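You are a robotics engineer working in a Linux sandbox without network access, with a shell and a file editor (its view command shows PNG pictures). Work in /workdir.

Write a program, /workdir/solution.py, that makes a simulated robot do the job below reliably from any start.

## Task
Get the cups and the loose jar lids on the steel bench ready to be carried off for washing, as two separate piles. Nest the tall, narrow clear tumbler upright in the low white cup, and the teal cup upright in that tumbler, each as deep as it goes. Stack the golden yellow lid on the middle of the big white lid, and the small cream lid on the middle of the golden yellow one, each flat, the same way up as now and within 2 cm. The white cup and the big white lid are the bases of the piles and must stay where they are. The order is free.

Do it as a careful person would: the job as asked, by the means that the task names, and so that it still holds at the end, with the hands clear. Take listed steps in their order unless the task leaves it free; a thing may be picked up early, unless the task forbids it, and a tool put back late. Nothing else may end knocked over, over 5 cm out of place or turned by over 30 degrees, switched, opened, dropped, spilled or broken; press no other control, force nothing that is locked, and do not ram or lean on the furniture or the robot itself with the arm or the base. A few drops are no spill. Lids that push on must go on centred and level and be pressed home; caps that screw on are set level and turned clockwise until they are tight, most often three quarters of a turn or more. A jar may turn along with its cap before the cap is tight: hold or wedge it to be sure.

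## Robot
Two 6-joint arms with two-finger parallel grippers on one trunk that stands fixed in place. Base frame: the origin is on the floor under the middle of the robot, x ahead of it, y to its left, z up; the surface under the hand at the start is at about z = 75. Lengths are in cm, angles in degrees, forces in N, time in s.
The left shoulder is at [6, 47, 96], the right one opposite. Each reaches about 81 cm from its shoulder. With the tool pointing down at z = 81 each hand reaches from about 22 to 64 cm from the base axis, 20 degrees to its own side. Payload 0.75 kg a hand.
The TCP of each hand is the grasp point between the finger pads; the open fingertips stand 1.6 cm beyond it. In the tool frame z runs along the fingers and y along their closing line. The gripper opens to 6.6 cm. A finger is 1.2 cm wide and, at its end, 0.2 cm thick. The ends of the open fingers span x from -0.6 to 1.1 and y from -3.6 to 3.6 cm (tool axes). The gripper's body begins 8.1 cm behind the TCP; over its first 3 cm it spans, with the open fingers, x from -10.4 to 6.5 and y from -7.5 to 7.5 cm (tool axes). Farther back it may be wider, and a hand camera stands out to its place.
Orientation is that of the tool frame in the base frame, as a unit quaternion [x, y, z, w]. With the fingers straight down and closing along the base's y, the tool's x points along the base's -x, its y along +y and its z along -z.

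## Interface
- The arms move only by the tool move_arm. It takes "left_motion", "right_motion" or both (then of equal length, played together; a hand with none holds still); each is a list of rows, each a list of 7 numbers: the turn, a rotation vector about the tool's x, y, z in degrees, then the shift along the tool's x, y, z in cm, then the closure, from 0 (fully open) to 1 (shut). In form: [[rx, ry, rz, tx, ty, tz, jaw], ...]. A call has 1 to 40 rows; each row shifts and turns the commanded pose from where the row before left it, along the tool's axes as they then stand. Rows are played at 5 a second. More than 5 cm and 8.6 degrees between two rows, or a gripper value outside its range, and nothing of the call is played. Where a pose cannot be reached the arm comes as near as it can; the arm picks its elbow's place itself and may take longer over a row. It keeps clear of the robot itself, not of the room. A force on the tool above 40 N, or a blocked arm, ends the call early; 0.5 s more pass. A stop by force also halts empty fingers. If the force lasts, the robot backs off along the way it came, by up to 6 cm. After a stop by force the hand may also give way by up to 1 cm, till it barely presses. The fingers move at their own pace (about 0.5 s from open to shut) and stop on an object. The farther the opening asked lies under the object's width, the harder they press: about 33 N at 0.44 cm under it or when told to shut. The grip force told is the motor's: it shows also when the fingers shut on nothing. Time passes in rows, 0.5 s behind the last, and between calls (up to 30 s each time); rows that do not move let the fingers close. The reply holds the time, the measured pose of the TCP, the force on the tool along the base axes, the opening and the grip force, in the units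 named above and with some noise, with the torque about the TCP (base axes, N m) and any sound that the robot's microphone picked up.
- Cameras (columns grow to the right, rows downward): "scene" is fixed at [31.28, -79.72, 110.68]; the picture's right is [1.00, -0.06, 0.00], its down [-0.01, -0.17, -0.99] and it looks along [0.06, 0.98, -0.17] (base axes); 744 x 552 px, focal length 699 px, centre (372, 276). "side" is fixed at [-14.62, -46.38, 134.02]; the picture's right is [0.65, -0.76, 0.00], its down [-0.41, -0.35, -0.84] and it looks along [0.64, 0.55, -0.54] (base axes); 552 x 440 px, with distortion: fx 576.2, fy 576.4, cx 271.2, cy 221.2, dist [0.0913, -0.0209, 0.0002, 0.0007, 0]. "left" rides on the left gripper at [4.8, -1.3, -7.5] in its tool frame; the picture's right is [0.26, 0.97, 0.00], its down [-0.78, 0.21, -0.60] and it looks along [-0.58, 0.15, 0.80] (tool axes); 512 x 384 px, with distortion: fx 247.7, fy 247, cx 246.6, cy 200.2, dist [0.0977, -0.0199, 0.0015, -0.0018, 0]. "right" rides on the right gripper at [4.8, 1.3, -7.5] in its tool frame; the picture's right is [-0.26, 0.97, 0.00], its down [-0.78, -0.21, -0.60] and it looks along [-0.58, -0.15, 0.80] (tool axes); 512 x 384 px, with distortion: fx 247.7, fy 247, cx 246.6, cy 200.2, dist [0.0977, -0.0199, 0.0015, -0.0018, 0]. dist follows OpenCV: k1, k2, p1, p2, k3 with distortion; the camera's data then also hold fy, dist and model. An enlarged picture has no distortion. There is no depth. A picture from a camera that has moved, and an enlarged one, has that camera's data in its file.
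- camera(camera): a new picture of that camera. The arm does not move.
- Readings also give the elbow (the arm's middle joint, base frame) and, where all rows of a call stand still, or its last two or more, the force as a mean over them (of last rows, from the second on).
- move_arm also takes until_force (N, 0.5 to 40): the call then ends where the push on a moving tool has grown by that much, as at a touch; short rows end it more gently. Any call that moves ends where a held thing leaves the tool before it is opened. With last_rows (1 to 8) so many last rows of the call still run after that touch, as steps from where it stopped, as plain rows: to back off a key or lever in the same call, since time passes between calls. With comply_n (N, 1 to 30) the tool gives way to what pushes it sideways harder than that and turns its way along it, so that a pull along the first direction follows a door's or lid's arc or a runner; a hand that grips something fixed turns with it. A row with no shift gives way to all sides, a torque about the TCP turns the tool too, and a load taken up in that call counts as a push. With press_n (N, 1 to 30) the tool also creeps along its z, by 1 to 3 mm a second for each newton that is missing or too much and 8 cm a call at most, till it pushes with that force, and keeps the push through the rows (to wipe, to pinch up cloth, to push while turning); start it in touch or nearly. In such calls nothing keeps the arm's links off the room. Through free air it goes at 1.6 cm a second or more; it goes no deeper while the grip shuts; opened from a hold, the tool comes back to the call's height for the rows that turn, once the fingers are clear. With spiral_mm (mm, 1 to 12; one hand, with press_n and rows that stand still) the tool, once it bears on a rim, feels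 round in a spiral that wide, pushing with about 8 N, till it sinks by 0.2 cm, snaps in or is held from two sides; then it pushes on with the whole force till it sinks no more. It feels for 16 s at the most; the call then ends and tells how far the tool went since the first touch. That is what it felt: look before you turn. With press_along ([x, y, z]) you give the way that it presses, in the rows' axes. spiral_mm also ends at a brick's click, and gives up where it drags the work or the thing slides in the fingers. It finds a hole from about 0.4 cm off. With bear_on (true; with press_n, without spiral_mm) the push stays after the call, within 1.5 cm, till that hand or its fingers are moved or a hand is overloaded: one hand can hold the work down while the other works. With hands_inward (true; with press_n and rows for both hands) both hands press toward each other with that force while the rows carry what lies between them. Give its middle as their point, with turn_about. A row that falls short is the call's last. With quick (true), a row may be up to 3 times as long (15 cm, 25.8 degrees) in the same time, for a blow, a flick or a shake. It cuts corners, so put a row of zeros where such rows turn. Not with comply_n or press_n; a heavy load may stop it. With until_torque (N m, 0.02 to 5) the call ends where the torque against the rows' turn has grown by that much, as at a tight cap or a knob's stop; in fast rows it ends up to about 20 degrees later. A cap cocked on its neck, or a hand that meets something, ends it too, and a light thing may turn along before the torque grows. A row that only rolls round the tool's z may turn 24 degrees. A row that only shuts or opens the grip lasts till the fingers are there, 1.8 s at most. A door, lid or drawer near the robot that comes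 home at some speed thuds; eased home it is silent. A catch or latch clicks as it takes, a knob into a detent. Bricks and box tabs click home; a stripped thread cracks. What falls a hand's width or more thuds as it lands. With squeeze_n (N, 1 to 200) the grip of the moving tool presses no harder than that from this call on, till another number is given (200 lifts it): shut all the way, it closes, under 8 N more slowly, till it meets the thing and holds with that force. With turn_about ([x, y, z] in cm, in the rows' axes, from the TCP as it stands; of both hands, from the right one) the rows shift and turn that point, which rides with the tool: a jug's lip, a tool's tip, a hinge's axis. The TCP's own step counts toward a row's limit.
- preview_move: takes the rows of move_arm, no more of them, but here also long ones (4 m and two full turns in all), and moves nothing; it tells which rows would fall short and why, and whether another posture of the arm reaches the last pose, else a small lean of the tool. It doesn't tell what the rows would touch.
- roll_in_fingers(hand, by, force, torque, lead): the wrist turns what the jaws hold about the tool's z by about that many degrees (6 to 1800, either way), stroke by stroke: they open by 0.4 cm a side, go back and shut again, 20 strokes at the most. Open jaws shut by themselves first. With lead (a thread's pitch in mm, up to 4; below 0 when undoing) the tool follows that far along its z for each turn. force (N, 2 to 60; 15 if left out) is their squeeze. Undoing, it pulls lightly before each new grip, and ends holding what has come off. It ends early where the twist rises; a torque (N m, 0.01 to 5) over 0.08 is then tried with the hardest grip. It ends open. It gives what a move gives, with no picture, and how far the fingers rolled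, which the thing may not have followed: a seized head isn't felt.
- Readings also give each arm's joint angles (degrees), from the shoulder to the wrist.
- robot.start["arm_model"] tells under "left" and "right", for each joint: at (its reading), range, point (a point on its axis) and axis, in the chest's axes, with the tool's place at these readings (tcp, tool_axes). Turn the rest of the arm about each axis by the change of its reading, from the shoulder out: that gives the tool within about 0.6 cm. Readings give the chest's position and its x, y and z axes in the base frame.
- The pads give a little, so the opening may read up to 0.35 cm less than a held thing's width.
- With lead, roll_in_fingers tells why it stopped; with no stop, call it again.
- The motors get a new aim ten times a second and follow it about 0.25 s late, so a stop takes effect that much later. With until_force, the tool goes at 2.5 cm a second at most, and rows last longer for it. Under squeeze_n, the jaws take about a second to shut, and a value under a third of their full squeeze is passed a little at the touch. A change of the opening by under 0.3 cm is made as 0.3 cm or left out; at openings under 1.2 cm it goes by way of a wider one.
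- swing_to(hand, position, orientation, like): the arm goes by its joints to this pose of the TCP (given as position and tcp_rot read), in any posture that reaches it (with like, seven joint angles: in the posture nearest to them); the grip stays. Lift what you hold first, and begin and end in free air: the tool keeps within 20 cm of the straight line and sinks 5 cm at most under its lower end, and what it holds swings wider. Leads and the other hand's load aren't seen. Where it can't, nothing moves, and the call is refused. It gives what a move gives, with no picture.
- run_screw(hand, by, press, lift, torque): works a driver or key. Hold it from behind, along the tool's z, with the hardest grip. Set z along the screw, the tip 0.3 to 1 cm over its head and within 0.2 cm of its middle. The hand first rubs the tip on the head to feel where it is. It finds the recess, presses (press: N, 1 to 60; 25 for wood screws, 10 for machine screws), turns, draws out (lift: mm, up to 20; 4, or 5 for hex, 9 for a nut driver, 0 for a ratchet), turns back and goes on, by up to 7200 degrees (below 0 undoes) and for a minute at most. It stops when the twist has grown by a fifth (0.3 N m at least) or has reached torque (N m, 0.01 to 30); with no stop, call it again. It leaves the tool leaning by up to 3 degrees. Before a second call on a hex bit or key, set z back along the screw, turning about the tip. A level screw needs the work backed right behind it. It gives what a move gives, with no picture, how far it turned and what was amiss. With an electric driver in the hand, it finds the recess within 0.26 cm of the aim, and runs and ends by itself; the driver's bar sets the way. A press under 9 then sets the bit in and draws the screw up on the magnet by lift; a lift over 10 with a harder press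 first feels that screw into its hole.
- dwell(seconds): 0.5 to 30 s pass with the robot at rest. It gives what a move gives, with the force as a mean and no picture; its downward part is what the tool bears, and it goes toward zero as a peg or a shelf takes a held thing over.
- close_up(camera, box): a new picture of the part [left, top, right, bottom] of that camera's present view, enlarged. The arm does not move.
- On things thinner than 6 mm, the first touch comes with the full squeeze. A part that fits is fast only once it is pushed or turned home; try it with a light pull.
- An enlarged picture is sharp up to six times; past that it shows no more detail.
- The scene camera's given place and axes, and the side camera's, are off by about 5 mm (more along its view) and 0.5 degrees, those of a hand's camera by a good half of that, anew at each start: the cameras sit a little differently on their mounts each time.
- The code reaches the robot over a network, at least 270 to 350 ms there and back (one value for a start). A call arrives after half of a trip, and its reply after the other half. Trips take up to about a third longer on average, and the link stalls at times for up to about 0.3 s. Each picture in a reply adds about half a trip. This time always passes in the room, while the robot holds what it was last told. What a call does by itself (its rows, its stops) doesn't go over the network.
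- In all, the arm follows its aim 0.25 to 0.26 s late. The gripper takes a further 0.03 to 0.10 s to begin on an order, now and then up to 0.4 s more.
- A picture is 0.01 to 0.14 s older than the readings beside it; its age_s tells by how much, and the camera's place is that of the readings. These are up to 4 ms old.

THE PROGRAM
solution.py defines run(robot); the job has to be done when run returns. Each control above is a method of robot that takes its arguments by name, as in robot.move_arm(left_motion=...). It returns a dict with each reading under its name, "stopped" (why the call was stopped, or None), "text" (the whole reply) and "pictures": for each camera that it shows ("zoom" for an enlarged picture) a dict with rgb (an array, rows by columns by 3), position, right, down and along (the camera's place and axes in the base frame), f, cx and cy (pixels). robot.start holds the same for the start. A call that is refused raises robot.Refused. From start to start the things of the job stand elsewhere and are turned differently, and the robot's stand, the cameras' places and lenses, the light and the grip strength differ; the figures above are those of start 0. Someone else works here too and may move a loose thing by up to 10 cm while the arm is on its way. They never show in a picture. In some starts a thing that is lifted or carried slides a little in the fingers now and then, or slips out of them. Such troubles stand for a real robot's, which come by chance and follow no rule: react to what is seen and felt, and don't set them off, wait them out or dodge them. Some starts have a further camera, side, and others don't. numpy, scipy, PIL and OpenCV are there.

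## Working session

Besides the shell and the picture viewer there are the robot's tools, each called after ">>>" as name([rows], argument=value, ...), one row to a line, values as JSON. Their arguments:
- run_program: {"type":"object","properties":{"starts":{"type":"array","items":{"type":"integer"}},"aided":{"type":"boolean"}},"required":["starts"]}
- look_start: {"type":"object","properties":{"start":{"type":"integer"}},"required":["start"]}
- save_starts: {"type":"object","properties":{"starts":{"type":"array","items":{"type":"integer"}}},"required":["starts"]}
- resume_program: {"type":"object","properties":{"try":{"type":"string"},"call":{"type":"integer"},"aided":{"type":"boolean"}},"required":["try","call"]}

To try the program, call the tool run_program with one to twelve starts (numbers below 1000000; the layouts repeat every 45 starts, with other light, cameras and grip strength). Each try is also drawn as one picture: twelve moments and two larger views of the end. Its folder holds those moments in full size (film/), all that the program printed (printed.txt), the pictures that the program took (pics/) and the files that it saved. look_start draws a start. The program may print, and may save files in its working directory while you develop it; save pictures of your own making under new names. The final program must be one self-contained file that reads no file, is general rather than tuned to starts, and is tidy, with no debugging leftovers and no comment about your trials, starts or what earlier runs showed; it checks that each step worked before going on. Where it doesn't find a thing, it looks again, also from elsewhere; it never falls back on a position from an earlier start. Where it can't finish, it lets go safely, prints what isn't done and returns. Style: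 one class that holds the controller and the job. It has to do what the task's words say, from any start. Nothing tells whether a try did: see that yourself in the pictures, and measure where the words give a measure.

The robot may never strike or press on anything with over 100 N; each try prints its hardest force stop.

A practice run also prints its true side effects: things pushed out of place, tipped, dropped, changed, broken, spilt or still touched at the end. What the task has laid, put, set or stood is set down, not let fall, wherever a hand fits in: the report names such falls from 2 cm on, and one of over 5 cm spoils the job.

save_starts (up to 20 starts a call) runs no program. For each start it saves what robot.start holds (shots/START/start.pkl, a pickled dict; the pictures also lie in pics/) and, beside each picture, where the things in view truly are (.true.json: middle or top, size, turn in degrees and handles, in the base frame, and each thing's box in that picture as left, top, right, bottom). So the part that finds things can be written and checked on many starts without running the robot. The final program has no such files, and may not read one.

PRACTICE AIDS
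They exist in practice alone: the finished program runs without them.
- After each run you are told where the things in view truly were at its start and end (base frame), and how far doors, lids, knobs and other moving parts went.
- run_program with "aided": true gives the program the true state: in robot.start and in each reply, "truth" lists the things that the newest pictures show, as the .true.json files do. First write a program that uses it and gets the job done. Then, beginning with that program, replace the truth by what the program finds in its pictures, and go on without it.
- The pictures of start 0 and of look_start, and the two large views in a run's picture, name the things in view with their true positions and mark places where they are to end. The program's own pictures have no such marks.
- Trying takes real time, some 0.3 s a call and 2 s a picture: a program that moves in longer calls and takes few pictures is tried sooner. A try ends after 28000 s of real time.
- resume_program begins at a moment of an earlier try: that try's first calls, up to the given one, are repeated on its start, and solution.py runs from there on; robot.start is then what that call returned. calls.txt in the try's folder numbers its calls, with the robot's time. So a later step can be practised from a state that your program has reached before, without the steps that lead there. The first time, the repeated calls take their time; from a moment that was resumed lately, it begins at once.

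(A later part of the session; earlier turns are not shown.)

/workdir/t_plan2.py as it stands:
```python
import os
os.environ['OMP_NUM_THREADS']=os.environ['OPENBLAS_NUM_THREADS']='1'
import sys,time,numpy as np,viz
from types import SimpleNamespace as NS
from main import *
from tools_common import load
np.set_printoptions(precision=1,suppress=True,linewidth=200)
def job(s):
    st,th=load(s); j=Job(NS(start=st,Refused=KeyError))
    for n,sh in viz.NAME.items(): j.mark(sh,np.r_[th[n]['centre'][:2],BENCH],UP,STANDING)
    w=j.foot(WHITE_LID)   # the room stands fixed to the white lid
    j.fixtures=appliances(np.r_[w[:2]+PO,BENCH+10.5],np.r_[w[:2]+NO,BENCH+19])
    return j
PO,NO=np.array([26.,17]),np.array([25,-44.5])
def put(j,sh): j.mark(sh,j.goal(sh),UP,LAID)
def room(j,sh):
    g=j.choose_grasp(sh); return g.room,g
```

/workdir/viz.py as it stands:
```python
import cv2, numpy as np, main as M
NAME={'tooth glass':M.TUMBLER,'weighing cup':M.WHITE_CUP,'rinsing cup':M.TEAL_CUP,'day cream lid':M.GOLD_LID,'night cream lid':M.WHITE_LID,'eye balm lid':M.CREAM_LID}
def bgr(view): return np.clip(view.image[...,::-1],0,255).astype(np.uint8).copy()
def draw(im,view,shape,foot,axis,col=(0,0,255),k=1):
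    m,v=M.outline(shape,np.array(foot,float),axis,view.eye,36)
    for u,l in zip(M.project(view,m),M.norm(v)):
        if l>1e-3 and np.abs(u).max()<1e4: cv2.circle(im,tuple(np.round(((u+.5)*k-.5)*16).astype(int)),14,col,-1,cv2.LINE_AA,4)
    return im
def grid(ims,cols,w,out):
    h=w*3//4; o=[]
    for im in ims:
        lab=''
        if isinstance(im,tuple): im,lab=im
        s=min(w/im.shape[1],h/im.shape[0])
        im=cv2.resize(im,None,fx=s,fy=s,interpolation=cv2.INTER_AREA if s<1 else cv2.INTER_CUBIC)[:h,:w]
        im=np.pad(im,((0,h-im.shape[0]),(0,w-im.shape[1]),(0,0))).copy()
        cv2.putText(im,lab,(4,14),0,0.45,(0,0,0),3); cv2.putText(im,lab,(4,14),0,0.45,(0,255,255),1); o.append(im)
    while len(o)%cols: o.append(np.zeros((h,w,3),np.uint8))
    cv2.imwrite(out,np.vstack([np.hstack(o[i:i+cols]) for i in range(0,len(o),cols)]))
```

```bash
cd /workdir && sed -n 1,380p src/p4_job.py
```

```text
# --------------------------------------------------------------------- job

WORK_AREA = np.array([46.0, -5.0, BENCH])
WORK_SIZE = (28, 32)
SURVEY_ROUNDS = (     # x, y to the hand's own side, z, heading inward, tilt
    ((40, 12, 105, 70, 5), (30, 17, 103, -8, 8), (27, 26, 108, 45, 20)),
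    ((32, 14, 108, 20, 10), (30, 20, 110, -25, 35), (30, 26, 110, 15, 35)))
CHANCE = 0.42         # the support that an outline finds among mere clutter
SEATED = 0.5          # how far over its seat a thing may be seen and yet be home (cm)
TRIES = 6             # setbacks after which a thing is left undone


class Job:
    """A step that goes wrong raises RuntimeError; the job then backs off, looks anew and plans anew."""

    def __init__(self, robot):
        self.robot = robot
        self.troubles = (RuntimeError, ValueError, LookupError, cv2.error, robot.Refused)
        self.arms = {hand: make_arm(robot.start, hand) for hand in HANDS}
        self.cameras = {name: make_camera(robot.start, name, self.arms.get(name)) for name in robot.start["pictures"]}
        self.marks = {}       # where each thing is now
        self.past = []        # where things were before; their sightings still tell the cameras' errors
        self.fixtures = []
        self.stats = []   #dbg
        self.setbacks = dict.fromkeys([*THINGS, None], 0)

    def say(self, *words):   #dbg
        pass   #dbg
#dbg
    # ---- what is where

    def joints(self, arm):
        return arm.read + self.cameras[arm.hand].value[:6]

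    def pose(self, arm):
        return forward(arm, self.joints(arm))[:2]

    def other(self, arm):
        return self.arms["left" if arm.hand == "right" else "right"]

    def where(self, shape):
        """A thing's foot and axis."""
        mark = self.marks[shape]
        place, axes = self.pose(mark.arm) if mark.arm else (0.0, np.eye(3))
        return place + axes @ mark.value[:3], axes @ unit(mark.value[3:])

    def foot(self, shape):
        return self.where(shape)[0]

    def held(self):
        return next((shape for shape, mark in self.marks.items() if mark.arm), None)

    def pile(self, shape):
        """The things that share a thing's place on the bench, itself included, from the bottom up."""
        loose = [] if self.marks[shape].arm else [s for s, mark in self.marks.items() if not mark.arm]
        near = [s for s in loose if norm((self.foot(s) - self.foot(shape))[:2]) < max(s.r_top, shape.r_top)]
        return sorted(near, key=lambda s: self.foot(s)[2]) or [shape]

    def under(self, shape):
        """The things that a thing stands or hovers on or in."""
        offsets = {s: self.foot(s) - self.foot(shape) for s in self.marks}
        return [s for s, off in offsets.items() if off[2] < -0.2 and norm(off[:2]) < s.r_top + shape.r_foot]

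    def ground(self, shape):
        """The height of the highest thing under a thing."""
        return max([BENCH] + [self.foot(s)[2] + s.height for s in self.under(shape)])

    def nested(self, shape):
        """Whether a thing is the teal cup, well down in the tumbler."""
        return shape == TEAL_CUP and TUMBLER in self.under(shape) and self.over_seat(shape) < 4

    def goal(self, shape):
        foot, axis = self.where(BASE_OF[shape])
        return foot + SEAT[shape] * axis

    def over_seat(self, shape):
        return (self.foot(shape) - self.goal(shape))[2]

    def placed(self, shape):
        """Whether a thing stands straight in or on its base, and so does all beneath it."""
        if shape not in self.marks or self.marks[shape].arm:
            return False
        if shape not in BASE_OF:
            return True
        if not self.placed(BASE_OF[shape]):
            return False
        foot, axis = self.where(shape)
        return (norm((foot - self.goal(shape))[:2]) < 1.0 and angle_between(axis, UP) < 7
                and abs(self.over_seat(shape)) < SEATED + LET_GO[shape])

    def forget(self, shape):
        mark = self.marks.pop(shape, None)
        if mark and mark.fits and not mark.arm:
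            self.past = self.past[:20] + [mark]

    def mark(self, shape, foot, axis, freedom, arm=None):
        """Begin a new mark for a thing that has moved or may have."""
        self.forget(shape)
        if arm:
            place, axes = self.pose(arm)
            foot, axis = axes.T @ (foot - place), axes.T @ axis
        self.marks[shape] = make_mark(shape, foot, axis, freedom, arm)

    def adjust(self):
        adjust(self.cameras, self.past + list(self.marks.values()))

    def solids(self, *left_out):
        return self.fixtures + [solid_of(s, *self.where(s)) for s in self.marks if s not in left_out]

    def space(self, arm, *left_out, other_joints=None):
        other = self.other(arm)
        other_joints = self.joints(other) if other_joints is None else other_joints
        return SimpleNamespace(arm=arm, offset=self.cameras[arm.hand].value[:6], solids=self.solids(*left_out),
                               other_arm=arm_balls(other, other_joints, OPENING))

    # ---- looking

    def picture(self, name, focus=()):
        """A new view from a camera, enlarged round the things in `focus`; None if they are out of its sight."""
        camera = self.cameras[name]
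        if focus:
            whole = SimpleNamespace(**vars(camera.given))
            whole.eye, whole.axes = camera_pose(camera, camera.value, {h: a.read for h, a in self.arms.items()})
            points = np.concatenate([rim_points(s, *self.where(s)) for s in focus])
            pixels = project(whole, points)
            if in_picture(whole, pixels).mean() < 0.3:
                return None
            margin, size = 2.5 * pixels_per_cm(whole, points.mean(0)), whole.image.shape[1::-1]
            box = np.clip([pixels.min(0) - margin, pixels.max(0) + margin], 0, size)
            picture = self.robot.close_up(camera=name, box=[int(v) for v in box.ravel()])["pictures"]["zoom"]
        else:
            picture = self.robot.camera(camera=name)["pictures"][name]
        view = make_view(picture)
        if camera.arm:
            axes = view.axes.T @ camera.given.axes
            camera.arm.read = inverse(camera.arm, view.eye - axes @ camera.given.eye, axes)
            view.dark = dark_parts(view.image)
        view.shot = SimpleNamespace(camera=name, reads={hand: arm.read for hand, arm in self.arms.items()},
                                    widths={hand: arm.width for hand, arm in self.arms.items()})
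        return view

    def aim(self, view):
        """Put a view where its camera truly was, as far as that is known by now."""
        camera = self.cameras[view.shot.camera]
        view.eye, view.axes = camera_pose(camera, camera.value, view.shot.reads)
        return view

    def slack(self, camera):
        """How far off (cm) a camera may still show things."""
        marks = self.past + list(self.marks.values())
        count = sum(fit.shot.camera == camera for mark in marks for fit in mark.fits)
        return 0.35 + (2.0 if camera in HANDS else 0.8) / (1 + count)

    def screen(self, view, shape):
        """A test for points of a thing that the arms or other things hide in a view."""
        solids, shot, balls = self.solids(shape, TUMBLER), view.shot, []
        for hand, arm in self.arms.items():
            q = shot.reads[hand] + self.cameras[hand].value[:6]
            balls.append((np.linspace(arm.shoulder, forward(arm, q)[2], 6), np.full(6, 4.0)))
            if hand != shot.camera:
                balls.append(arm_balls(arm, q, shot.widths[hand]))
        middles, radii = (np.concatenate(part) for part in zip(*balls))
        steps = np.r_[0.5:9:0.6, 9:50:2.0]

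        def hidden(points):
            way, far = unit(view.eye - points), norm(view.eye - points)[:, None]
            on_the_way = points[:, None] + np.minimum(steps, far)[..., None] * way[:, None]
            to_ball = middles - points[:, None]
            along = np.clip((to_ball * way[:, None]).sum(-1), 0, far)
            blocked = (distance_to(solids, on_the_way) < -0.25).any(1)
            blocked |= (norm(to_ball - along[..., None] * way[:, None]) < radii).any(1)
            if shot.camera in HANDS:
                blocked |= sample(view.dark, project(view, points)[:, None])[:, 0] > 0
            return blocked
        return hidden

    def fit(self, view, shape, foot, axis, freedom=(0, 0, 0), judged=(0, 1, 2)):
        """A thing's outline fitted in a view, with its merit: positive where it is likely there.

        `judged` names the parts of its colour that have to be right.
        """
        slack, hidden = self.slack(view.shot.camera), self.screen(view, shape)
        fit = fit_outline(view, shape, foot, axis, np.hypot(np.array([1, 0.6, 1.5]) * slack, freedom), hidden)
        if not fit or fit.seen < 0.25:
            return None
        colour = colour_of(view, shape, fit, hidden)
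        right_colour = all(shape.colour[i][0] <= colour[i] <= shape.colour[i][1] for i in judged)
        fit.colour, fit.telling = colour, 3 - len(judged)   #dbg
        fit.merit = fit.seen * ((fit.support if right_colour else 0.25) - CHANCE)
        fit.good = right_colour and fit.support > 0.5
        return fit

    def search(self, shape, views, near, radius, freedom=STANDING, axes=(UP,)):
        """Find a thing at the place on which the views agree best. Tells whether it did."""
        standing, fits = freedom is STANDING, []
        give = (0, 0, 0) if standing else freedom
        on_base = [(self.goal(shape), UP)] if not standing and BASE_OF.get(shape) in self.marks else []
        for view in views:
            guesses = candidates(self.aim(view), shape, near, radius, axes) + on_base
            fits += [self.fit(view, shape, foot, axis, give) for foot, axis in guesses]
        fits = sorted((fit for fit in fits if fit and fit.good), key=lambda fit: -fit.merit)
        others, tried, best = self.solids(shape, self.held()), [], SimpleNamespace(merit=0.3, fits=[])
        for lead in fits[:16]:
            middle, axis = lead.middle, lead.axis
            if standing:
                sight, axis = middle - lead.eye, UP
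                middle = lead.eye + sight * (BENCH + shape.height / 2 - lead.eye[2]) / sight[2]
            foot = middle - shape.height / 2 * axis
            taken = standing and distance_to(others, foot + 0.5 * UP) < shape.r_foot - 1.5
            if taken or any(norm(foot - place) < 1 for place in tried):
                continue
            tried.append(foot)
            group = []
            for view in views:
                reach = 2 * (self.slack(view.shot.camera) + self.slack(lead.shot.camera))
                close = [fit for fit in fits if fit.shot is view.shot and angle_between(fit.axis, axis) < 12
                         and norm(np.cross(unit(fit.middle - view.eye), middle - view.eye)) < reach]
                group.append(close[0] if close else self.fit(view, shape, foot, axis, np.divide(give, 2)))
            merit = sum(fit.merit for fit in group if fit)
            group = [fit for fit in group if fit and fit.good]
            self.say("  hypothesis", shape.name, foot, axis, merit, len(group))
            if merit > best.merit and len(group) >= 2:
                best = SimpleNamespace(merit=merit, fits=group, foot=foot, axis=axis)
        if best.fits:
            self.mark(shape, best.foot, best.axis, freedom)
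            self.marks[shape].fits = best.fits
            self.adjust()
        return bool(best.fits)

    def follow(self, shape, views, closely):
        """Fit a thing where it should be. Tells whether it is there, or None if the views cannot tell.

        A small shift of the thing is believed only if it is watched `closely`.
        """
        mark, (foot, axis) = self.marks[shape], self.where(shape)
        freedom = (0, 0, 0) if mark.fits else np.minimum(mark.freedom, HELD)
        covered = self.nested(shape) or any(shape in self.under(s) for s in self.marks)
        judged = () if covered else (1, 2)
        fits = [fit for view in views if (fit := self.fit(self.aim(view), shape, foot, axis, freedom, judged))]
        good = [fit for fit in fits if fit.good]
        self.stats += [(shape.name, f.shot.camera, f.support, f.seen, f.colour, f.telling, bool(mark.arm), closely) for f in fits]   #dbg
        self.say("  follow", shape.name, *[f"{f.shot.camera}:{f.support:.2f}/{f.seen:.2f}{'' if f.good else '!'}" for f in fits])
        if not good or sum(fit.merit for fit in fits) < 0:
            return False if sum(fit.seen for fit in fits) > 0.8 else None
        if mark.fits:
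            slopes = np.concatenate([fit.weights[:, :2] for fit in good])
            off = np.concatenate([fit.weights @ (np.r_[fit.middle - foot - shape.height / 2 * axis, 0, 0] + fit.beyond)
                                  for fit in good])
            shift = np.linalg.solve(slopes.T @ slopes + 4 * np.eye(2), slopes.T @ off)
            if norm(shift) > 0.5:
                self.say("  shifted", shape.name, shift, closely)
                if not closely:
                    return True
                self.mark(shape, foot + np.r_[shift, 0], axis, mark.freedom)
        self.marks[shape].fits += good
        return True

    def follow_slide(self, shape, views):
        """Fit a held thing that has slid or swung far in the fingers. Tells what follow() does."""
        arm, (foot, axis) = self.marks[shape].arm, self.where(shape)
        place, axes = self.pose(arm)
        swings = turn(np.radians([0, -12, 12, -24, 24])[:, None] * axes[:, 1])
        guesses = [(place + swing @ (foot - place) - drop * UP, swing @ axis) for swing in swings for drop in (0, 1.5)]
        merits = [sum(fit.merit for view in views if (fit := self.fit(view, shape, *guess, HELD, (1, 2))))
                  for guess in guesses]
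        self.say("SLIDE", shape.name, np.array(merits))
        if max(merits) < 0.2:
            return False
        self.mark(shape, *guesses[np.argmax(merits)], HELD, arm)
        return self.follow(shape, views, True)

    def look(self, *focus):
        """Take new pictures and bring the marks up to date. Returns what follow() says of each thing."""
        if held := self.held():
            self.mark(held, *self.where(held), HELD, self.marks[held].arm)
        views = [self.picture(name, focus if name in HANDS else tuple(self.marks)) for name in self.cameras]
        views = [view for view in views if view]
        self.views = views   #dbg
        outermost = [s for s in self.marks if s in (self.pile(s)[0], self.pile(s)[-1])]
        there = {shape: self.follow(shape, views, shape in focus) for shape in outermost}
        if held and not there[held]:
            there[held] = self.follow_slide(held, views)
        self.adjust()
        return there

    def check(self, *focus):
        """Look, and make sure that the things in `focus` are seen and that no other has gone elsewhere."""
        for shape, seen in self.look(*focus).items():
            if shape in focus and not seen:
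                raise RuntimeError(f"the {shape.name} is not seen where it should be")
            if seen is False and self.pile(shape) == [shape]:
                before = self.foot(shape)
                views = [self.picture(name) for name in self.cameras]
                if self.search(shape, views, np.r_[before[:2], BENCH], 13) and norm(self.foot(shape) - before) > 1:
                    raise RuntimeError(f"the {shape.name} has been moved")

    def find(self, shape, near):
        """Search for a thing that may have fallen: near a place, all over the bench, then from other poses."""
        def anywhere(views):
            return (self.search(shape, views, WORK_AREA, WORK_SIZE, FALLEN)
                    or shape in PINCH and self.search(shape, views, WORK_AREA, WORK_SIZE, FALLEN, lying_axes(shape)))

        self.forget(shape)
        near, views = np.r_[near[:2], BENCH], [self.picture(name) for name in self.cameras]
        if self.search(shape, views, near, 13, FALLEN) or anywhere(views):
            return
        for offset in ((-16, 12, 27), (-6, 18, 30), (-20, 5, 31)):
            for arm in self.arms.values():
                place = np.maximum(near + np.array(offset) * [1, arm.side, 1], [22, -np.inf, 0])
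                pose = lookout(self.cameras[arm.hand], place, near)
                if not arm.closure and self.route(arm, pose)[1] > 2:
                    self.travel(arm, pose)
                    views.append(self.picture(arm.hand))
                    self.travel(arm, self.post(arm, near, near))
            if anywhere(views[-6:]):
                return
        self.say("NOT FOUND", shape.name)

    def find_missing(self, last_seen):
        for shape in (WHITE_CUP, WHITE_LID, *BASE_OF):
            if shape not in self.marks:
                self.find(shape, last_seen.get(shape, WORK_AREA))

    def survey(self):
        """Look over the bench from several poses, find everything and learn the arms' errors."""
        for arm in sorted(self.arms.values(), key=lambda arm: arm.side * self.pose(arm)[0][1]):
            place, axes = self.pose(arm)
            self.glide(arm, [(np.r_[place[:2], max(place[2], 110)], axes)], 4)
            self.swing(arm, np.array([27, 20 * arm.side, 110.0]), tool_axes(-30 * arm.side, 0))
        views = [self.picture(name) for name in self.cameras]
        for poses in SURVEY_ROUNDS:
            for arm, (x, y, z, heading, tilt) in product(self.arms.values(), poses):
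                self.glide(arm, [(np.array([x, y * arm.side, z]), tool_axes(-heading * arm.side, tilt))], 4)
                views.append(self.picture(arm.hand))
            for shape in THINGS:
                if shape not in self.marks:
                    self.search(shape, views, WORK_AREA, WORK_SIZE)
            polisher = find_block([self.aim(view) for view in views], (-15, 14), (8.5, 8.5, 9), BENCH + 10.5)
            nozzles = find_block(views, (18, 36), (4, 8, 3), BENCH + 19)
            if polisher is not None and nozzles is not None and len(self.marks) == len(THINGS):
                break
        if polisher is None or nozzles is None:
            raise RuntimeError("the appliances next to the cups are not seen")
        self.fixtures = appliances(polisher, nozzles)
        for shape, mark in self.marks.items():
            fits = [self.fit(view, shape, *self.where(shape)) for view in views]
            mark.fits = [fit for fit in fits if fit and fit.good] or mark.fits
        self.adjust()
        self.views = views   #dbg
        self.find_missing({})

    # ---- moving

    def note(self, reply):
        """Take in the readings after a move."""
        self.reply = reply   #dbg
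        for hand, arm in self.arms.items():
            arm.read, arm.width = inverse(arm, *read_pose(reply, hand)), reply[hand + "_width"]
        if reply["stopped"]:
            self.say("STOPPED", [(s.name, self.foot(s)) for s in self.marks if self.marks[s].arm], reply.get("sound"), reply["text"].split("\n")[-1][:150])
            raise RuntimeError(f"a move was stopped: {reply['stopped']}")

    def swing(self, arm, place, axes):
        """Go to a read pose by the robot's own path; afterwards the commanded pose is known exactly."""
        orientation = Rotation.from_matrix(axes).as_quat().tolist()
        self.note(self.robot.swing_to(hand=arm.hand, position=place.tolist(), orientation=orientation,
                                      like=self.robot.start[arm.hand + "_joint angles"]))
        arm.command, arm.trim = (place, axes), np.zeros(3)

    def drive(self, arm, path, free=True):
        """Lead an arm through true joint angles, aiming past each by what weight and friction take off.

        In `free` air, what the move misses by corrects the next.
        """
        aims, way, last = [], np.zeros(6), arm.read
        for q in path - self.cameras[arm.hand].value[:6]:
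            turning = np.abs(q - last) > np.radians(0.08)
            way, last = np.where(turning, np.sign(q - last), way), np.where(turning, q, last)
```

```bash
cd /workdir && sed -n 381,760p src/p4_job.py
```

```text
            aims.append(q + lag(arm, q, way))
        rows = []
        for aim in aims + [aims[-1], aims[-1], q + lag(arm, q, 0)]:
            place, axes = forward(arm, aim)[:2]
            rows += rows_between(arm.command, (place + arm.trim, axes), arm.closure)
            arm.command = place + arm.trim, axes
        try:
            for first in range(0, len(rows), 40):
                self.note(self.robot.move_arm(**{arm.hand + "_motion": rows[first:first + 40]}))
        except (RuntimeError, self.robot.Refused):
            arm.command = resting_command(arm)
            raise
        miss = forward(arm, arm.read)[0] - forward(arm, q)[0]
        self.say("  drive", arm.hand, len(rows), miss, arm.trim, self.reply[arm.hand + "_contact_force"], arm.width)
        if norm(miss) > 3:
            raise RuntimeError(f"the {arm.hand} hand did not get where it was sent")
        if free:
            arm.trim = arm.trim - 0.3 * miss

    def glide(self, arm, poses, step, free=True):
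        """Move the tool along straight lines through poses, `step` cm in a fifth of a second."""
        stops = [self.pose(arm), *poses]
        legs = [inverse(arm, *line(a, b, step, 2 * step + 1)) for a, b in zip(stops, stops[1:])]
        self.drive(arm, np.concatenate(legs), free)

    def settle(self, arm, pose, step):
        """Glide to a pose and correct until the readings put the tool there."""
        for _ in range(4):
            self.glide(arm, [pose], step)
            if norm(self.pose(arm)[0] - pose[0]) < 0.2:
                break

    def lift(self, arm, height):
        place, axes = self.pose(arm)
        self.glide(arm, [(place + height * UP, axes)], 0.6)

    def route(self, arm, pose):
        return free_route(self.space(arm), self.joints(arm), inverse(arm, *pose))

    def travel(self, arm, pose):
        """Bring an empty hand to a pose, round whatever is in the way."""
        if norm(self.pose(arm)[0] - pose[0]) < 0.5 and np.allclose(self.pose(arm)[1], pose[1], atol=0.02):
            return
        path, room = self.route(arm, pose)
        self.say(" travel", arm.hand, pose[0], room)
        if room < min(0.0, clearance(self.space(arm), self.joints(arm), OPENING)):
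            raise RuntimeError(f"the {arm.hand} hand has no free way")
        self.drive(arm, path)

    def post(self, arm, beside, target):
        """A pose, well to the arm's own side of a place, from which its hand watches a target."""
        place = np.array([28, arm.side * np.clip(arm.side * beside[1] + 30, 14, 34), 107])
        return lookout(self.cameras[arm.hand], place, target)

    def set_fingers(self, arm, closure):
        arm.closure = closure
        self.note(self.robot.move_arm(**{arm.hand + "_motion": [[0.0] * 6 + [closure]] * 2}))
        self.say(" grip", arm.hand, closure, arm.width, self.reply[arm.hand + "_finger_force"], self.reply[arm.hand + "_contact_force"])

    def loosen(self, arm):
        self.set_fingers(arm, max(0.0, 1 - (arm.width + 1.7) / OPENING))

    def withdraw(self, arm):
        """Take the loosened fingers straight up, then open them and stand back."""
        place, axes = self.pose(arm)
        self.lift(arm, 3)
        arm.closure = 0.0
        self.glide(arm, [(look_place(place, axes), axes)], 1.5)

    # ---- taking and putting

    def watch_post(self, arm, shape):
        """Where the other hand stands by and watches while an arm brings a thing to its base."""
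        foot, goal = self.foot(shape), self.goal(shape)
        return self.post(self.other(arm), (foot + goal) / 2, (foot + 4 * goal) / 5 + 0.8 * shape.height * UP)

    def work_space(self, arm, shape, *left_out):
        return self.space(arm, shape, *left_out, other_joints=inverse(self.other(arm), *self.watch_post(arm, shape)))

    def carry_plan(self, arm, shape, start, grip):
        base = BASE_OF[shape]
        space = self.work_space(arm, shape, *self.pile(base))
        return carry_path(space, shape, start, grip, self.goal(shape), solid_of(base, *self.where(base)))

    def choose_grasp(self, shape):
        """The grasp, by either arm, that leaves most room for taking a thing and for putting it."""
        (foot, axis), best = self.where(shape), None
        for arm in self.arms.values():
            for grasp in grasp_poses(self.work_space(arm, shape, *self.pile(shape)), shape, foot, axis, self.rise(shape)):
                if best and (grasp.room - grasp.cost <= best.worth or grasp.room < 0):
                    break
                grip = grasp.axes.T @ (foot - grasp.place), grasp.axes.T @ axis
                carry = self.carry_plan(arm, shape, grasp.lifted, grip)
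                grasp.room = min(grasp.room, carry.room)
                grasp.worth = grasp.room - grasp.cost - carry.cost
                if not best or grasp.worth > best.worth:
                    best = grasp
        return best

    def free_spots(self, shape, margin):
        """Places on the bench that far from everything else, the nearest to a thing first."""
        spots = WORK_AREA + np.array(combinations(np.arange(-15, 16, 3.0), np.arange(-21, 16, 3.0), 0)).T
        spots = spots[distance_to(self.solids(shape), spots + UP) > margin]
        return spots[np.argsort(norm(spots - self.foot(shape)))]

    def choose_turn(self, shape):
        """A way to lay a lying cup so that it can be pinched; None if there is none."""
        spaces = [self.work_space(arm, shape) for arm in self.arms.values()]
        best, most_room = None, 0.3
        for spot, yaw, space in product(self.free_spots(shape, 7)[::3], (90, -90, 135, -135, 45, -45, 0), spaces):
            grasp = turning_grasp(space, shape, *self.where(shape), spot, yaw)
            if grasp.room > most_room < 1.2:
                room = min(grasp.room, grasp_poses(space, shape, *grasp.laid, self.rise(shape))[0].room)
                if room > most_room:
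                    best, most_room = grasp, room
        return best

    def rise(self, shape):
        """How far a thing has to be lifted to be clear of what it stands on or in, and to be turned upright."""
        foot, axis = self.where(shape)
        return max(0.0, self.ground(shape) + HOVER[shape] + 0.3 - foot[2], (shape.height - 1.5) * (1 - axis[2]))

    def require_grip(self, arm, shape):
        if not grips(arm, shape):
            raise RuntimeError(f"the {shape.name} is not in the fingers")

    def grip(self, arm, shape):
        self.set_fingers(arm, 1.0)
        self.require_grip(arm, shape)
        self.mark(shape, *self.where(shape), HELD, arm)

    def ease_off(self, arm, shape):
        """Lift a nested cup a little and see that its base, which may cling for a while, stays behind."""
        base = BASE_OF[shape]
        (place, axes), foot, rest = self.pose(arm), self.foot(shape), self.foot(base)
        self.settle(arm, (place + 1.2 * UP, axes), 0.4)
        for _ in range(8):
            self.note(self.robot.dwell(seconds=3))
            self.mark(base, rest + 0.5 * UP, UP, LAID)
            seen = self.look(shape, base)[base]
            self.say(" ease", seen, self.foot(base) - rest)
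            if seen and self.foot(base)[2] < rest[2] + SEATED:
                return
        self.mark(base, rest, UP, LAID)
        self.release(arm, shape, foot, LAID)
        raise RuntimeError(f"the {base.name} clings to the {shape.name}")

    def lift_clear(self, arm, shape):
        if self.nested(shape):
            self.ease_off(arm, shape)
        self.lift(arm, self.rise(shape))

    def approach(self, shape, grasp):
        """Bring the open fingers to a grasp, correcting it by a look from farther and one from nearer."""
        (foot, axis), arm, axes = self.where(shape), grasp.arm, grasp.axes
        self.say("TAKE", shape.name, arm.hand, grasp.room, bearing(-axes[:, 0]), angle_between(axes[:, 2], -UP), axes.T @ (foot - grasp.place))
        self.travel(self.other(arm), self.watch_post(arm, shape))
        self.travel(arm, (look_place(grasp.place, axes), axes))
        for stand_off, step in ((grasp.stand_off, 1.5), (0, 0.75)):
            self.check(shape)
            shift = self.foot(shape) - foot + (grasp.place - foot) @ axis * (self.where(shape)[1] - axis)
            if norm(shift) > 1.0:
                raise RuntimeError(f"the {shape.name} has been moved")
            self.settle(arm, (grasp.place + shift + stand_off, axes), step)

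    def turn_round(self, shape, grasp):
        """Lay a lying cup another way."""
        self.approach(shape, grasp)
        self.set_fingers(grasp.arm, 1.0)
        if grasp.arm.width < shape.r_foot:
            raise RuntimeError(f"the {shape.name} is not in the fingers")
        self.glide(grasp.arm, grasp.path, 1.0, free=False)
        self.loosen(grasp.arm)
        self.mark(shape, *grasp.laid, FALLEN)
        self.withdraw(grasp.arm)
        self.find(shape, grasp.laid[0])

    def take(self, shape):
        """Grip a thing, lift it clear and turn it upright."""
        axis, grasp = self.where(shape)[1], self.choose_grasp(shape)
        if grasp.room < 0.7 and lies(axis) and (turning := self.choose_turn(shape)):
            self.setbacks[shape] += 1
            self.say("TURN", turning.laid)
            self.turn_round(shape, turning)
            return
        if grasp.room < 0:
            raise RuntimeError(f"there is no room to take the {shape.name}")
        arm = grasp.arm
        self.approach(shape, grasp)
        self.grip(arm, shape)
        self.lift_clear(arm, shape)
        if angle_between(axis, UP) > 8:
            self.glide(arm, [(self.pose(arm)[0], grasp.lifted[1])], 1.5)
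        self.require_grip(arm, shape)
        self.check(shape)

    def upright(self, arm, shape, foot, yaw=0.0):
        """The tool pose that holds a thing upright with its foot at a place."""
        axes = about(2, np.radians(yaw)) @ turn_between(self.where(shape)[1], UP) @ self.pose(arm)[1]
        return foot - axes @ self.marks[shape].value[:3], axes

    def release(self, arm, shape, foot, freedom):
        """Lower a held thing to a foot place and let it go."""
        self.glide(arm, [self.upright(arm, shape, foot)], 0.6, free=False)
        self.require_grip(arm, shape)
        self.loosen(arm)
        self.mark(shape, foot, UP, freedom)

    def hover(self, shape):
        """Where a thing's foot is lined up before it is lowered."""
        base = BASE_OF[shape]
        return np.r_[self.goal(shape)[:2], self.foot(base)[2] + base.height + 0.8]

    def line_up(self, arm, shape):
        """Correct a held thing's place until the pictures show it centred over its base."""
        for _ in range(4):
            self.require_grip(arm, shape)
            self.check(shape, BASE_OF[shape])
            off = self.foot(shape) - self.hover(shape)
            self.say(" off", off)
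            self.settle(arm, self.upright(arm, shape, self.hover(shape)), 0.5)
            if norm(off[:2]) < 0.4:
                return
        raise RuntimeError(f"the {shape.name} does not line up with its base")

    def put(self, shape):
        """Carry a held thing to its base, line it up and set it down."""
        arm, grip = self.marks[shape].arm, self.marks[shape].value
        carry = self.carry_plan(arm, shape, self.pose(arm), (grip[:3], unit(grip[3:])))
        self.say("PUT", shape.name, carry.room, carry.cost)
        if carry.room < 0:
            self.set_aside(shape)
            raise RuntimeError(f"there is no room to put the {shape.name} with this grasp")
        self.glide(arm, carry.poses, 1.5)
        for tries_left in reversed(range(5)):
            self.line_up(arm, shape)
            self.release(arm, shape, self.goal(shape) + LET_GO[shape] * UP, LAID)
            if not (shape == TEAL_CUP and self.caught(shape) and tries_left):
                break
            self.draw_out(arm, shape)
        self.withdraw(arm)
        self.check(shape)
        if not self.placed(shape):
            raise RuntimeError(f"the {shape.name} does not sit as it should")

    def caught(self, shape):
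        """Look whether a cup that was just let go has caught high in its base."""
        self.mark(shape, self.goal(shape) + LET_GO[shape] / 2 * UP, UP, LAID)
        seen = self.look(shape)[shape]
        self.say(" seat", self.over_seat(shape))
        return seen and self.placed(shape) and self.over_seat(shape) > SEATED

    def draw_out(self, arm, shape):
        """Draw a caught cup out of its base and turn it, so that the two meet differently."""
        self.grip(arm, shape)
        self.lift_clear(arm, shape)
        space = self.space(arm, *self.under(shape), shape)
        turned = [self.upright(arm, shape, self.foot(shape), yaw) for yaw in (18, -18)]
        self.glide(arm, [max(turned, key=lambda pose: clearance(space, inverse(arm, *pose), OPENING))], 1.5)

    def set_aside(self, shape):
        """Stand a held thing on the nearest free spot of the bench."""
        arm, grip, space = self.marks[shape].arm, self.marks[shape].value, self.space(self.marks[shape].arm, shape)
        spots = self.free_spots(shape, shape.r_top + 3)[:20]
        plans = [carry_path(space, shape, self.pose(arm), (grip[:3], unit(grip[3:])), spot, Solid(spot, np.zeros(3), 2))
                 for spot in spots]
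        best = np.argmax([min(plan.room, 2) - 0.02 * rank for rank, plan in enumerate(plans)])
        self.say("ASIDE", shape.name, spots[best], plans[best].room)
        self.glide(arm, plans[best].poses, 1.5)
        self.look(shape)
        self.release(arm, shape, spots[best], STANDING)
        self.withdraw(arm)
        self.check(shape)

    # ---- the whole

    def back_off(self):
        """Lift what is properly held, let go of anything else and take the fingers away."""
        if (shape := self.held()) and not grips(self.marks[shape].arm, shape):
            self.forget(shape)
        for arm in self.arms.values():
            if (shape := self.held()) and self.marks[shape].arm is arm:
                self.lift_clear(arm, shape)
            elif arm.closure or self.pose(arm)[0][2] < 100:
                if arm.closure:
                    self.loosen(arm)
                self.withdraw(arm)
                self.swing(arm, *resting_command(arm))

    def recover(self):
        """After a setback: back off, and find anew whatever is no longer where it was."""
        last_seen = {shape: self.foot(shape) for shape in self.marks}
        self.back_off()
        self.find_missing(last_seen)
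        there = self.look()
        piles = {shape: self.pile(shape) for shape in (WHITE_CUP, WHITE_LID, *BASE_OF) if shape in self.marks}
        gone = [shape for shape, pile in piles.items() if shape != self.held() and there.get(pile[-1]) is False
                and (shape == pile[-1] or there.get(pile[0]) is False)]
        last_seen = {shape: self.foot(shape) for shape in gone}
        for shape in gone:
            self.forget(shape)
        for shape in gone:
            self.find(shape, last_seen[shape])

    def next_thing(self):
        """The first thing that is not in place yet and can be put there."""
        ready = (shape for shape, base in BASE_OF.items() if self.fixtures and shape in self.marks and self.placed(base))
        return next((shape for shape in ready if not self.placed(shape) and self.setbacks[shape] < TRIES), None)

    def step(self):
        """Do the next thing that is to be done. Tells whether a last look has shown that there is none."""
        shape, held = self.next_thing(), self.held()
        if held and held == shape:
            self.put(held)
        elif held:
            self.set_aside(held)
        elif shape:
            self.take(self.pile(shape)[-1])
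        else:
            middle = np.mean([self.foot(s) for s in self.marks] or [WORK_AREA], 0)
            for arm in self.arms.values():
                self.travel(arm, self.post(arm, middle, middle))
            self.find_missing({})
            self.check(*[s for s in self.marks if self.pile(s)[-1] == s])
        return not (shape or held or self.next_thing())

    def give_up(self):
        """Put down right where it is whatever is still held, and take the hands away."""
        if shape := self.held():
            arm, spot = self.marks[shape].arm, np.r_[self.foot(shape)[:2], self.ground(shape)]
            with suppress(*self.troubles):
                self.release(arm, shape, spot, FALLEN)
            self.forget(shape)
        with suppress(*self.troubles):
            self.back_off()

    def run(self):
        upset = False
        while self.setbacks[None] < 3:
            try:
                if not self.fixtures:
                    self.survey()
                elif upset:
                    self.recover()
                upset = False
                if self.step():
                    break
            except self.troubles as trouble:
                print(f"Setback: {trouble}.")
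                self.say("SETBACK", trouble, "" if isinstance(trouble, RuntimeError) else __import__("traceback").format_exc())
                self.setbacks[self.next_thing()] += 1
                upset = True
        else:
            self.give_up()
        for shape, base in BASE_OF.items():
            if not self.placed(shape):
                print(f"Not done: the {shape.name} is not seen in its place with the {base.name}.")
            elif self.over_seat(shape) > SEATED:
                print(f"Not done: the {shape.name} sits {self.over_seat(shape):.1f} cm too high.")


def run(robot):
    Job(robot).run()
```

```bash
cd /workdir && ls runs | tail -12 && ls runs/018_start100 && grep -n -E "TAKE|travel|SETBACK|DROP|fixtures|FIND|STOPPED|drive" runs/018_start100/log.txt | sed -n 1,120p | cut -c1-200; cat t_block2.py; cat t_mc1.py
```

```text
017_start94
017_start95
017_start96
017_start97
018_start100
018_start101
018_start102
018_start103
018_start104
018_start91
018_start96
018_start99
calls.txt
film
film.png
log.txt
look00.jpg
look01.jpg
look02.jpg
look03.jpg
look04.jpg
look05.jpg
look06.jpg
look07.jpg
look08.jpg
look09.jpg
look10.jpg
look11.jpg
look12.jpg
look13.jpg
look14.jpg
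look15.jpg
look16.jpg
look17.jpg
look18.jpg
look19.jpg
look20.jpg
look21.jpg
look22.jpg
pics
printed.txt
solution.py
stats.pkl
survey.pkl
2:  1     2   drive left 5 [ 0.02  0.   -0.02] [0. 0. 0.] [-5.3, 9.5, -7.5] 6.59
3:  3     6   drive right 4 [ 0.09 -0.01 -0.23] [0. 0. 0.] [-4.8, -3.2, -7.8] 6.59
4:  9    11   drive right 8 [-0.08  0.08  0.1 ] [0. 0. 0.] [-1.1, 0.5, -1.3] 6.59
5: 11    17   drive right 21 [-0.05  0.01 -0.03] [ 0.02 -0.02 -0.03] [2.0, 4.9, 2.3] 6.59
6: 13    20   drive right 10 [-0.01  0.03 -0.01] [ 0.04 -0.03 -0.02] [-1.6, 1.0, -0.8] 6.59
7: 15    23   drive left 8 [ 0.03 -0.23 -0.25] [0. 0. 0.] [12.1, -13.3, 8.2] 6.59
8: 17    28   drive left 21 [ 0.05 -0.01  0.03] [-0.01  0.07  0.08] [3.7, -1.8, -1.2] 6.59
9: 19    32   drive left 10 [0.09 0.1  0.05] [-0.02  0.07  0.07] [5.5, -5.1, 5.4] 6.59
25: 20    32 fixtures [62.8 18.7 85. ] [ 63.5 -44.   94.5] [[63.0, 19.0, 85.0], [53.5, -42.0, 87.5]] cpu 65.97
30: 20    32 TAKE clear tumbler right 3.00 33.17 0.01 [-0.   -3.27  9.1 ]
31: 20    32  travel left [ 28.  14. 107.] 6.00
32: 21    67   drive left 19 [-0.03  0.07  0.03] [-0.05  0.04  0.05] [-2.4, -1.4, -1.5] 6.59
33: 21    67  travel right [ 46.93 -16.36  93.1 ] 6.00
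34: 22    72   drive right 20 [ 0.08 -0.22  0.14] [ 0.04 -0.04 -0.02] [-0.3, -0.2, -0.4] 6.59
43: 27    77   drive right 7 [ 0.06 -0.06 -0.05] [ 0.02  0.03 -0.06] [-3.4, -3.9, -1.8] 6.59
52: 31    77 SETBACK the clear tumbler is not seen where it should be 
53: 32    82   drive right 8 [ 0.02 -0.09 -0.04] [ 0.    0.05 -0.04] [-1.0, -1.0, -0.5] 6.59
54: 33    84   drive right 8 [-0.01  0.01 -0.06] [-0.01  0.07 -0.03] [-1.9, -2.0, -3.1] 6.59
67: 42    85 FIND clear tumbler [ 42.36 -19.08  75.06] {'name': 'tooth glass', 'centre': [42.7, -18.8, 80.3], 'size': [7.2, 6.8, 10.5], 'yaw': 167.0, 'tilt': 0, 'foot_top_z': [75.0, 85.5]}
68: 42    85 TAKE clear tumbler right 3.00 37.54 0.62 [0.   3.27 9.1 ]
69: 42    85  travel left [ 28.  14. 107.] 6.00
70: 43    95   drive left 5 [-0.07  0.11 -0.16] [-0.04  0.02  0.04] [-5.2, 3.2, -7.7] 6.59
71: 43    95  travel right [ 44.47 -21.78  93.13] 5.96
72: 44    98   drive right 10 [-0.04  0.06 -0.05] [0. 0. 0.] [4.7, 4.0, -0.6] 6.59
81: 49   103   drive right 7 [-0.14 -0.11 -0.02] [ 0.01 -0.02  0.02] [-10.9, -6.9, -4.3] 6.59
90: 54   109   drive right 9 [-0.03  0.07 -0.01] [0.05 0.01 0.02] [3.9, 1.5, -2.3] 6.59
92: 56   113   drive right 9 [-0.09 -0.06 -0.34] [ 0.06 -0.01  0.02] [0.9, 0.5, -3.3] 0.39
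102: 61   120   drive right 17 [ 0.29  0.1  -0.12] [0.09 0.01 0.13] [5.6, 5.5, 0.6] 0.39
112: 66   126   drive right 7 [ 0.02 -0.08  0.04] [ 0.   -0.02  0.16] [-2.2, -3.7, -2.2] 0.39
113: 67   129   drive right 14 [0.1  0.04 0.04] [-0.    0.    0.15] [3.6, 1.9, -2.9] 0.39
115: 69   133   drive right 8 [0.01 0.09 0.2 ] [-0.    0.    0.15] [4.4, 4.3, 0.6] 2.11
116: 70   135   drive right 7 [0.02 0.11 0.06] [-0.01 -0.02  0.09] [6.8, 10.0, 2.3] 6.55
125: 74   135 TAKE teal cup right 3.00 18.60 20.01 [2.61 2.98 7.4 ]
126: 74   135  travel left [ 28.    14.99 107.  ] 6.00
127: 75   140   drive left 6 [ 0.02 -0.03  0.22] [-0.02 -0.01  0.09] [-0.7, -1.0, 0.9] 6.59
128: 75   140  travel right [ 60.02 -14.03  91.53] 4.75
129: 76   146   drive right 22 [-0.1  -0.   -0.08] [-0.01 -0.06  0.07] [20.8, 15.2, 2.9] 6.55
138: 81   151   drive right 7 [0.05 0.14 0.14] [ 0.02 -0.05  0.1 ] [7.6, 6.6, 0.3] 6.55
139: 82   152   drive right 4 [-0.15 -0.05 -0.54] [ 0.   -0.1   0.05] [27.0, 17.5, 0.8] 6.55
140: 83   154   drive right 4 [0.03 0.08 0.6 ] [ 0.05 -0.08  0.21] [-12.6, -8.3, -3.2] 6.55
141: 84   156   drive right 4 [0.16 0.17 0.73] [ 0.04 -0.11  0.03] [-26.7, -17.1, -3.1] 6.55
150: 89   161   drive right 9 [ 0.01 -0.11 -0.14] [-0.01 -0.16 -0.19] [-7.6, -3.9, -0.6] 6.55
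152: 91   165   drive right 9 [-0.18 -0.1  -0.02] [-0.01 -0.13 -0.15] [3.8, 1.5, -1.5] 0.43
161: 96   174   drive right 25 [ 0.04 -0.02 -0.13] [ 0.04 -0.1  -0.14] [2.0, 2.9, -0.7] 0.43
162: 96   174 DROP teal cup [ 34.59 -17.9   88.59] [-0. -0.  1.]
165: 98   177 SETBACK dev drop 
167:100   181   drive right 8 [-0.09 -0.05 -0.05] [ 0.03 -0.09 -0.1 ] [0.3, 0.5, 0.7] 1.72
168:101   183   drive right 7 [-0.03 -0.05 -0.1 ] [ 0.06 -0.07 -0.09] [2.4, 2.5, 0.3] 6.55
171:106   184 FIND teal cup [ 38.99 -22.94  77.87] {'name': 'rinsing cup', 'centre': [43.4, -24.1, 78.0], 'size': [6.6, 6.3, 8.5], 'yaw': -101.0, 'tilt': 88, 'foot_top_z': [73.7, 82.2]}
180:110   184 TAKE teal cup right 2.01 -17.50 27.88 [ 6.96 -2.98  4.24]
181:110   184  travel left [ 28.  14. 107.] 6.00
182:111   222   drive left 7 [-0.07  0.01 -0.1 ] [-0.02 -0.01  0.02] [3.0, -3.4, 0.7] 6.59
183:111   222  travel right [ 49.76 -23.72  86.92] 2.71
184:112   226   drive right 19 [-0.04 -0.09 -0.2 ] [0. 0. 0.] [10.9, 5.9, -0.3] 6.55
193:117   232   drive right 9 [0.05 0.28 0.02] [0.01 0.03 0.06] [17.2, 7.5, 0.8] 6.55
194:118   233   drive right 4 [-0.09 -0.03 -0.16] [-0.   -0.06  0.06] [-7.7, -2.4, -2.8] 6.55
203:122   233 SETBACK the teal cup is not seen where it should be 
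204:123   239   drive right 8 [ 0.01  0.03 -0.33] [ 0.03 -0.05  0.11] [-4.9, -0.9, -2.9] 6.55
205:124   241   drive right 8 [-0.15  0.43 -0.11] [ 0.02 -0.06  0.2 ] [-2.1, 1.2, -3.3] 6.55
215:133   242 FIND teal cup [ 39.15 -22.47  77.85] {'name': 'rinsing cup', 'centre': [43.8, -22.5, 78.0], 'size': [6.6, 6.3, 8.5], 'yaw': -87.0, 'tilt': 87, 'foot_top_z': [73.5, 82.5]}
216:133   242 TAKE teal cup right 2.14 1.52 28.93 [ 6.96 -2.98  4.24]
217:133   242  travel right [ 49.65 -21.29  87.43] -0.07
218:134   280   drive right 15 [ 0.21 -0.1  -0.12] [0. 0. 0.] [-12.3, -4.9, -2.8] 6.55
227:139   285   drive right 9 [ 0.09 -0.03  0.16] [-0.06  0.03  0.03] [-7.1, -3.4, -1.1] 6.55
236:144   292   drive right 9 [-0.1  -0.14 -0.1 ] [-0.09  0.04 -0.01] [-2.5, -1.7, -1.7] 6.55
237:145   293   drive right 4 [-0.09 -0.07 -0.16] [-0.06  0.08  0.02] [-13.4, -7.0, -1.5] 6.55
239:147   299   drive right 15 [-0.08 -0.06 -0.04] [-0.03  0.1   0.07] [-0.3, -1.0, -2.9] 0.47
240:148   304   drive right 25 [-0.02  0.04 -0.19] [-0.01  0.12  0.08] [0.4, -0.9, -4.5] 0.43
250:153   313   drive right 23 [0.07 0.14 0.06] [-0.    0.11  0.13] [-0.8, 1.5, -1.9] 0.43
260:158   319   drive right 8 [-0.06  0.   -0.12] [-0.02  0.07  0.12] [1.1, -7.2, -4.6] 0.43
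261:159   322   drive right 14 [-0.08  0.09 -0.05] [-0.01  0.07  0.15] [2.9, 2.9, -3.1] 0.43
271:165   329   drive right 8 [-0.06  0.06 -0.08] [-0.01  0.07  0.15] [0.0, -3.1, -2.4] 2.15
272:166   331   drive right 7 [-0.08  0.1   0.11] [0.01 0.05 0.18] [0.3, -2.1, -2.8] 6.55
280:170   331  travel right [ 28. -34. 107.] 6.00
281:172   347   drive right 54 [ 0.04 -0.05  0.04] [0.03 0.02 0.14] [0.6, -2.5, -1.0] 6.55
282:172   347  travel left [ 28.    22.33 107.  ] 6.00
283:173   350   drive left 9 [-0.13  0.17  0.03] [-0.   -0.01  0.05] [2.1, 2.6, 1.5] 6.59
import pickle,glob,sys,time
from viz import *
import main
from main import *
cv2.setNumThreads(1)
np.set_printoptions(precision=1,suppress=True)
D=[]
for f in sorted(glob.glob('runs/00[78]*/survey.pkl')):
    S=pickle.load(open(f,'rb')); views=[SimpleNamespace(**dict(v,image=v['image'].astype(np.float32))) for v in S['views']]
    D.append((f,views,S['feet']['golden lid']-[44,0,75]))
for half,z in(((8.5,8.5,9),85.5),((8.5,8,9),85.5),((8.5,9,9.5),85.5),((9,8.5,9.5),85.2)):
    print(half,z,*[(find_block(v,(-15,14),half,z)-off-[58,19,85])[:2] for f,v,off in D])
for half,z in(((3.5,8,3),94),((4,8,3),94),((3.5,8.5,3),94.5)):
    print(half,z,*[(find_block(v,(18,36),half,z)-off-[57,-42,94.5])[:2] for f,v,off in D])
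from t_plan2 import *
rng=np.random.default_rng(int(sys.argv[1])); out=[]; t0=time.time()
while time.time()-t0<float(sys.argv[2]):
    s=rng.integers(30); j=job(s); put(j,GOLD_LID); put(j,CREAM_LID)
    sh=(TUMBLER,TEAL_CUP)[rng.integers(2)]
    if sh==TEAL_CUP: put(j,TUMBLER)
    a=rng.uniform(0,6.283); f=j.foot(sh)+rng.uniform(5,10)*np.array([np.cos(a),np.sin(a),0])
    if distance_to(j.solids(sh),rim_points(sh,f,UP)).min()<0.7: continue
    j.mark(sh,f,UP,STANDING); r,g=room(j,sh); out.append(r)
    if r<0.8: print(s,sh.name,f[:2],'rel lid',(f-j.foot(WHITE_LID))[:2],'room %.1f'%r,'gap fix %.1f'%distance_to(j.fixtures,rim_points(sh,f,UP)).min(),'gap %.1f'%distance_to(j.solids(sh),rim_points(sh,f,UP)).min(),flush=True)
out=np.array(out); print(len(out),'none',(out<0).mean(),'<1',(out<1).mean())
```

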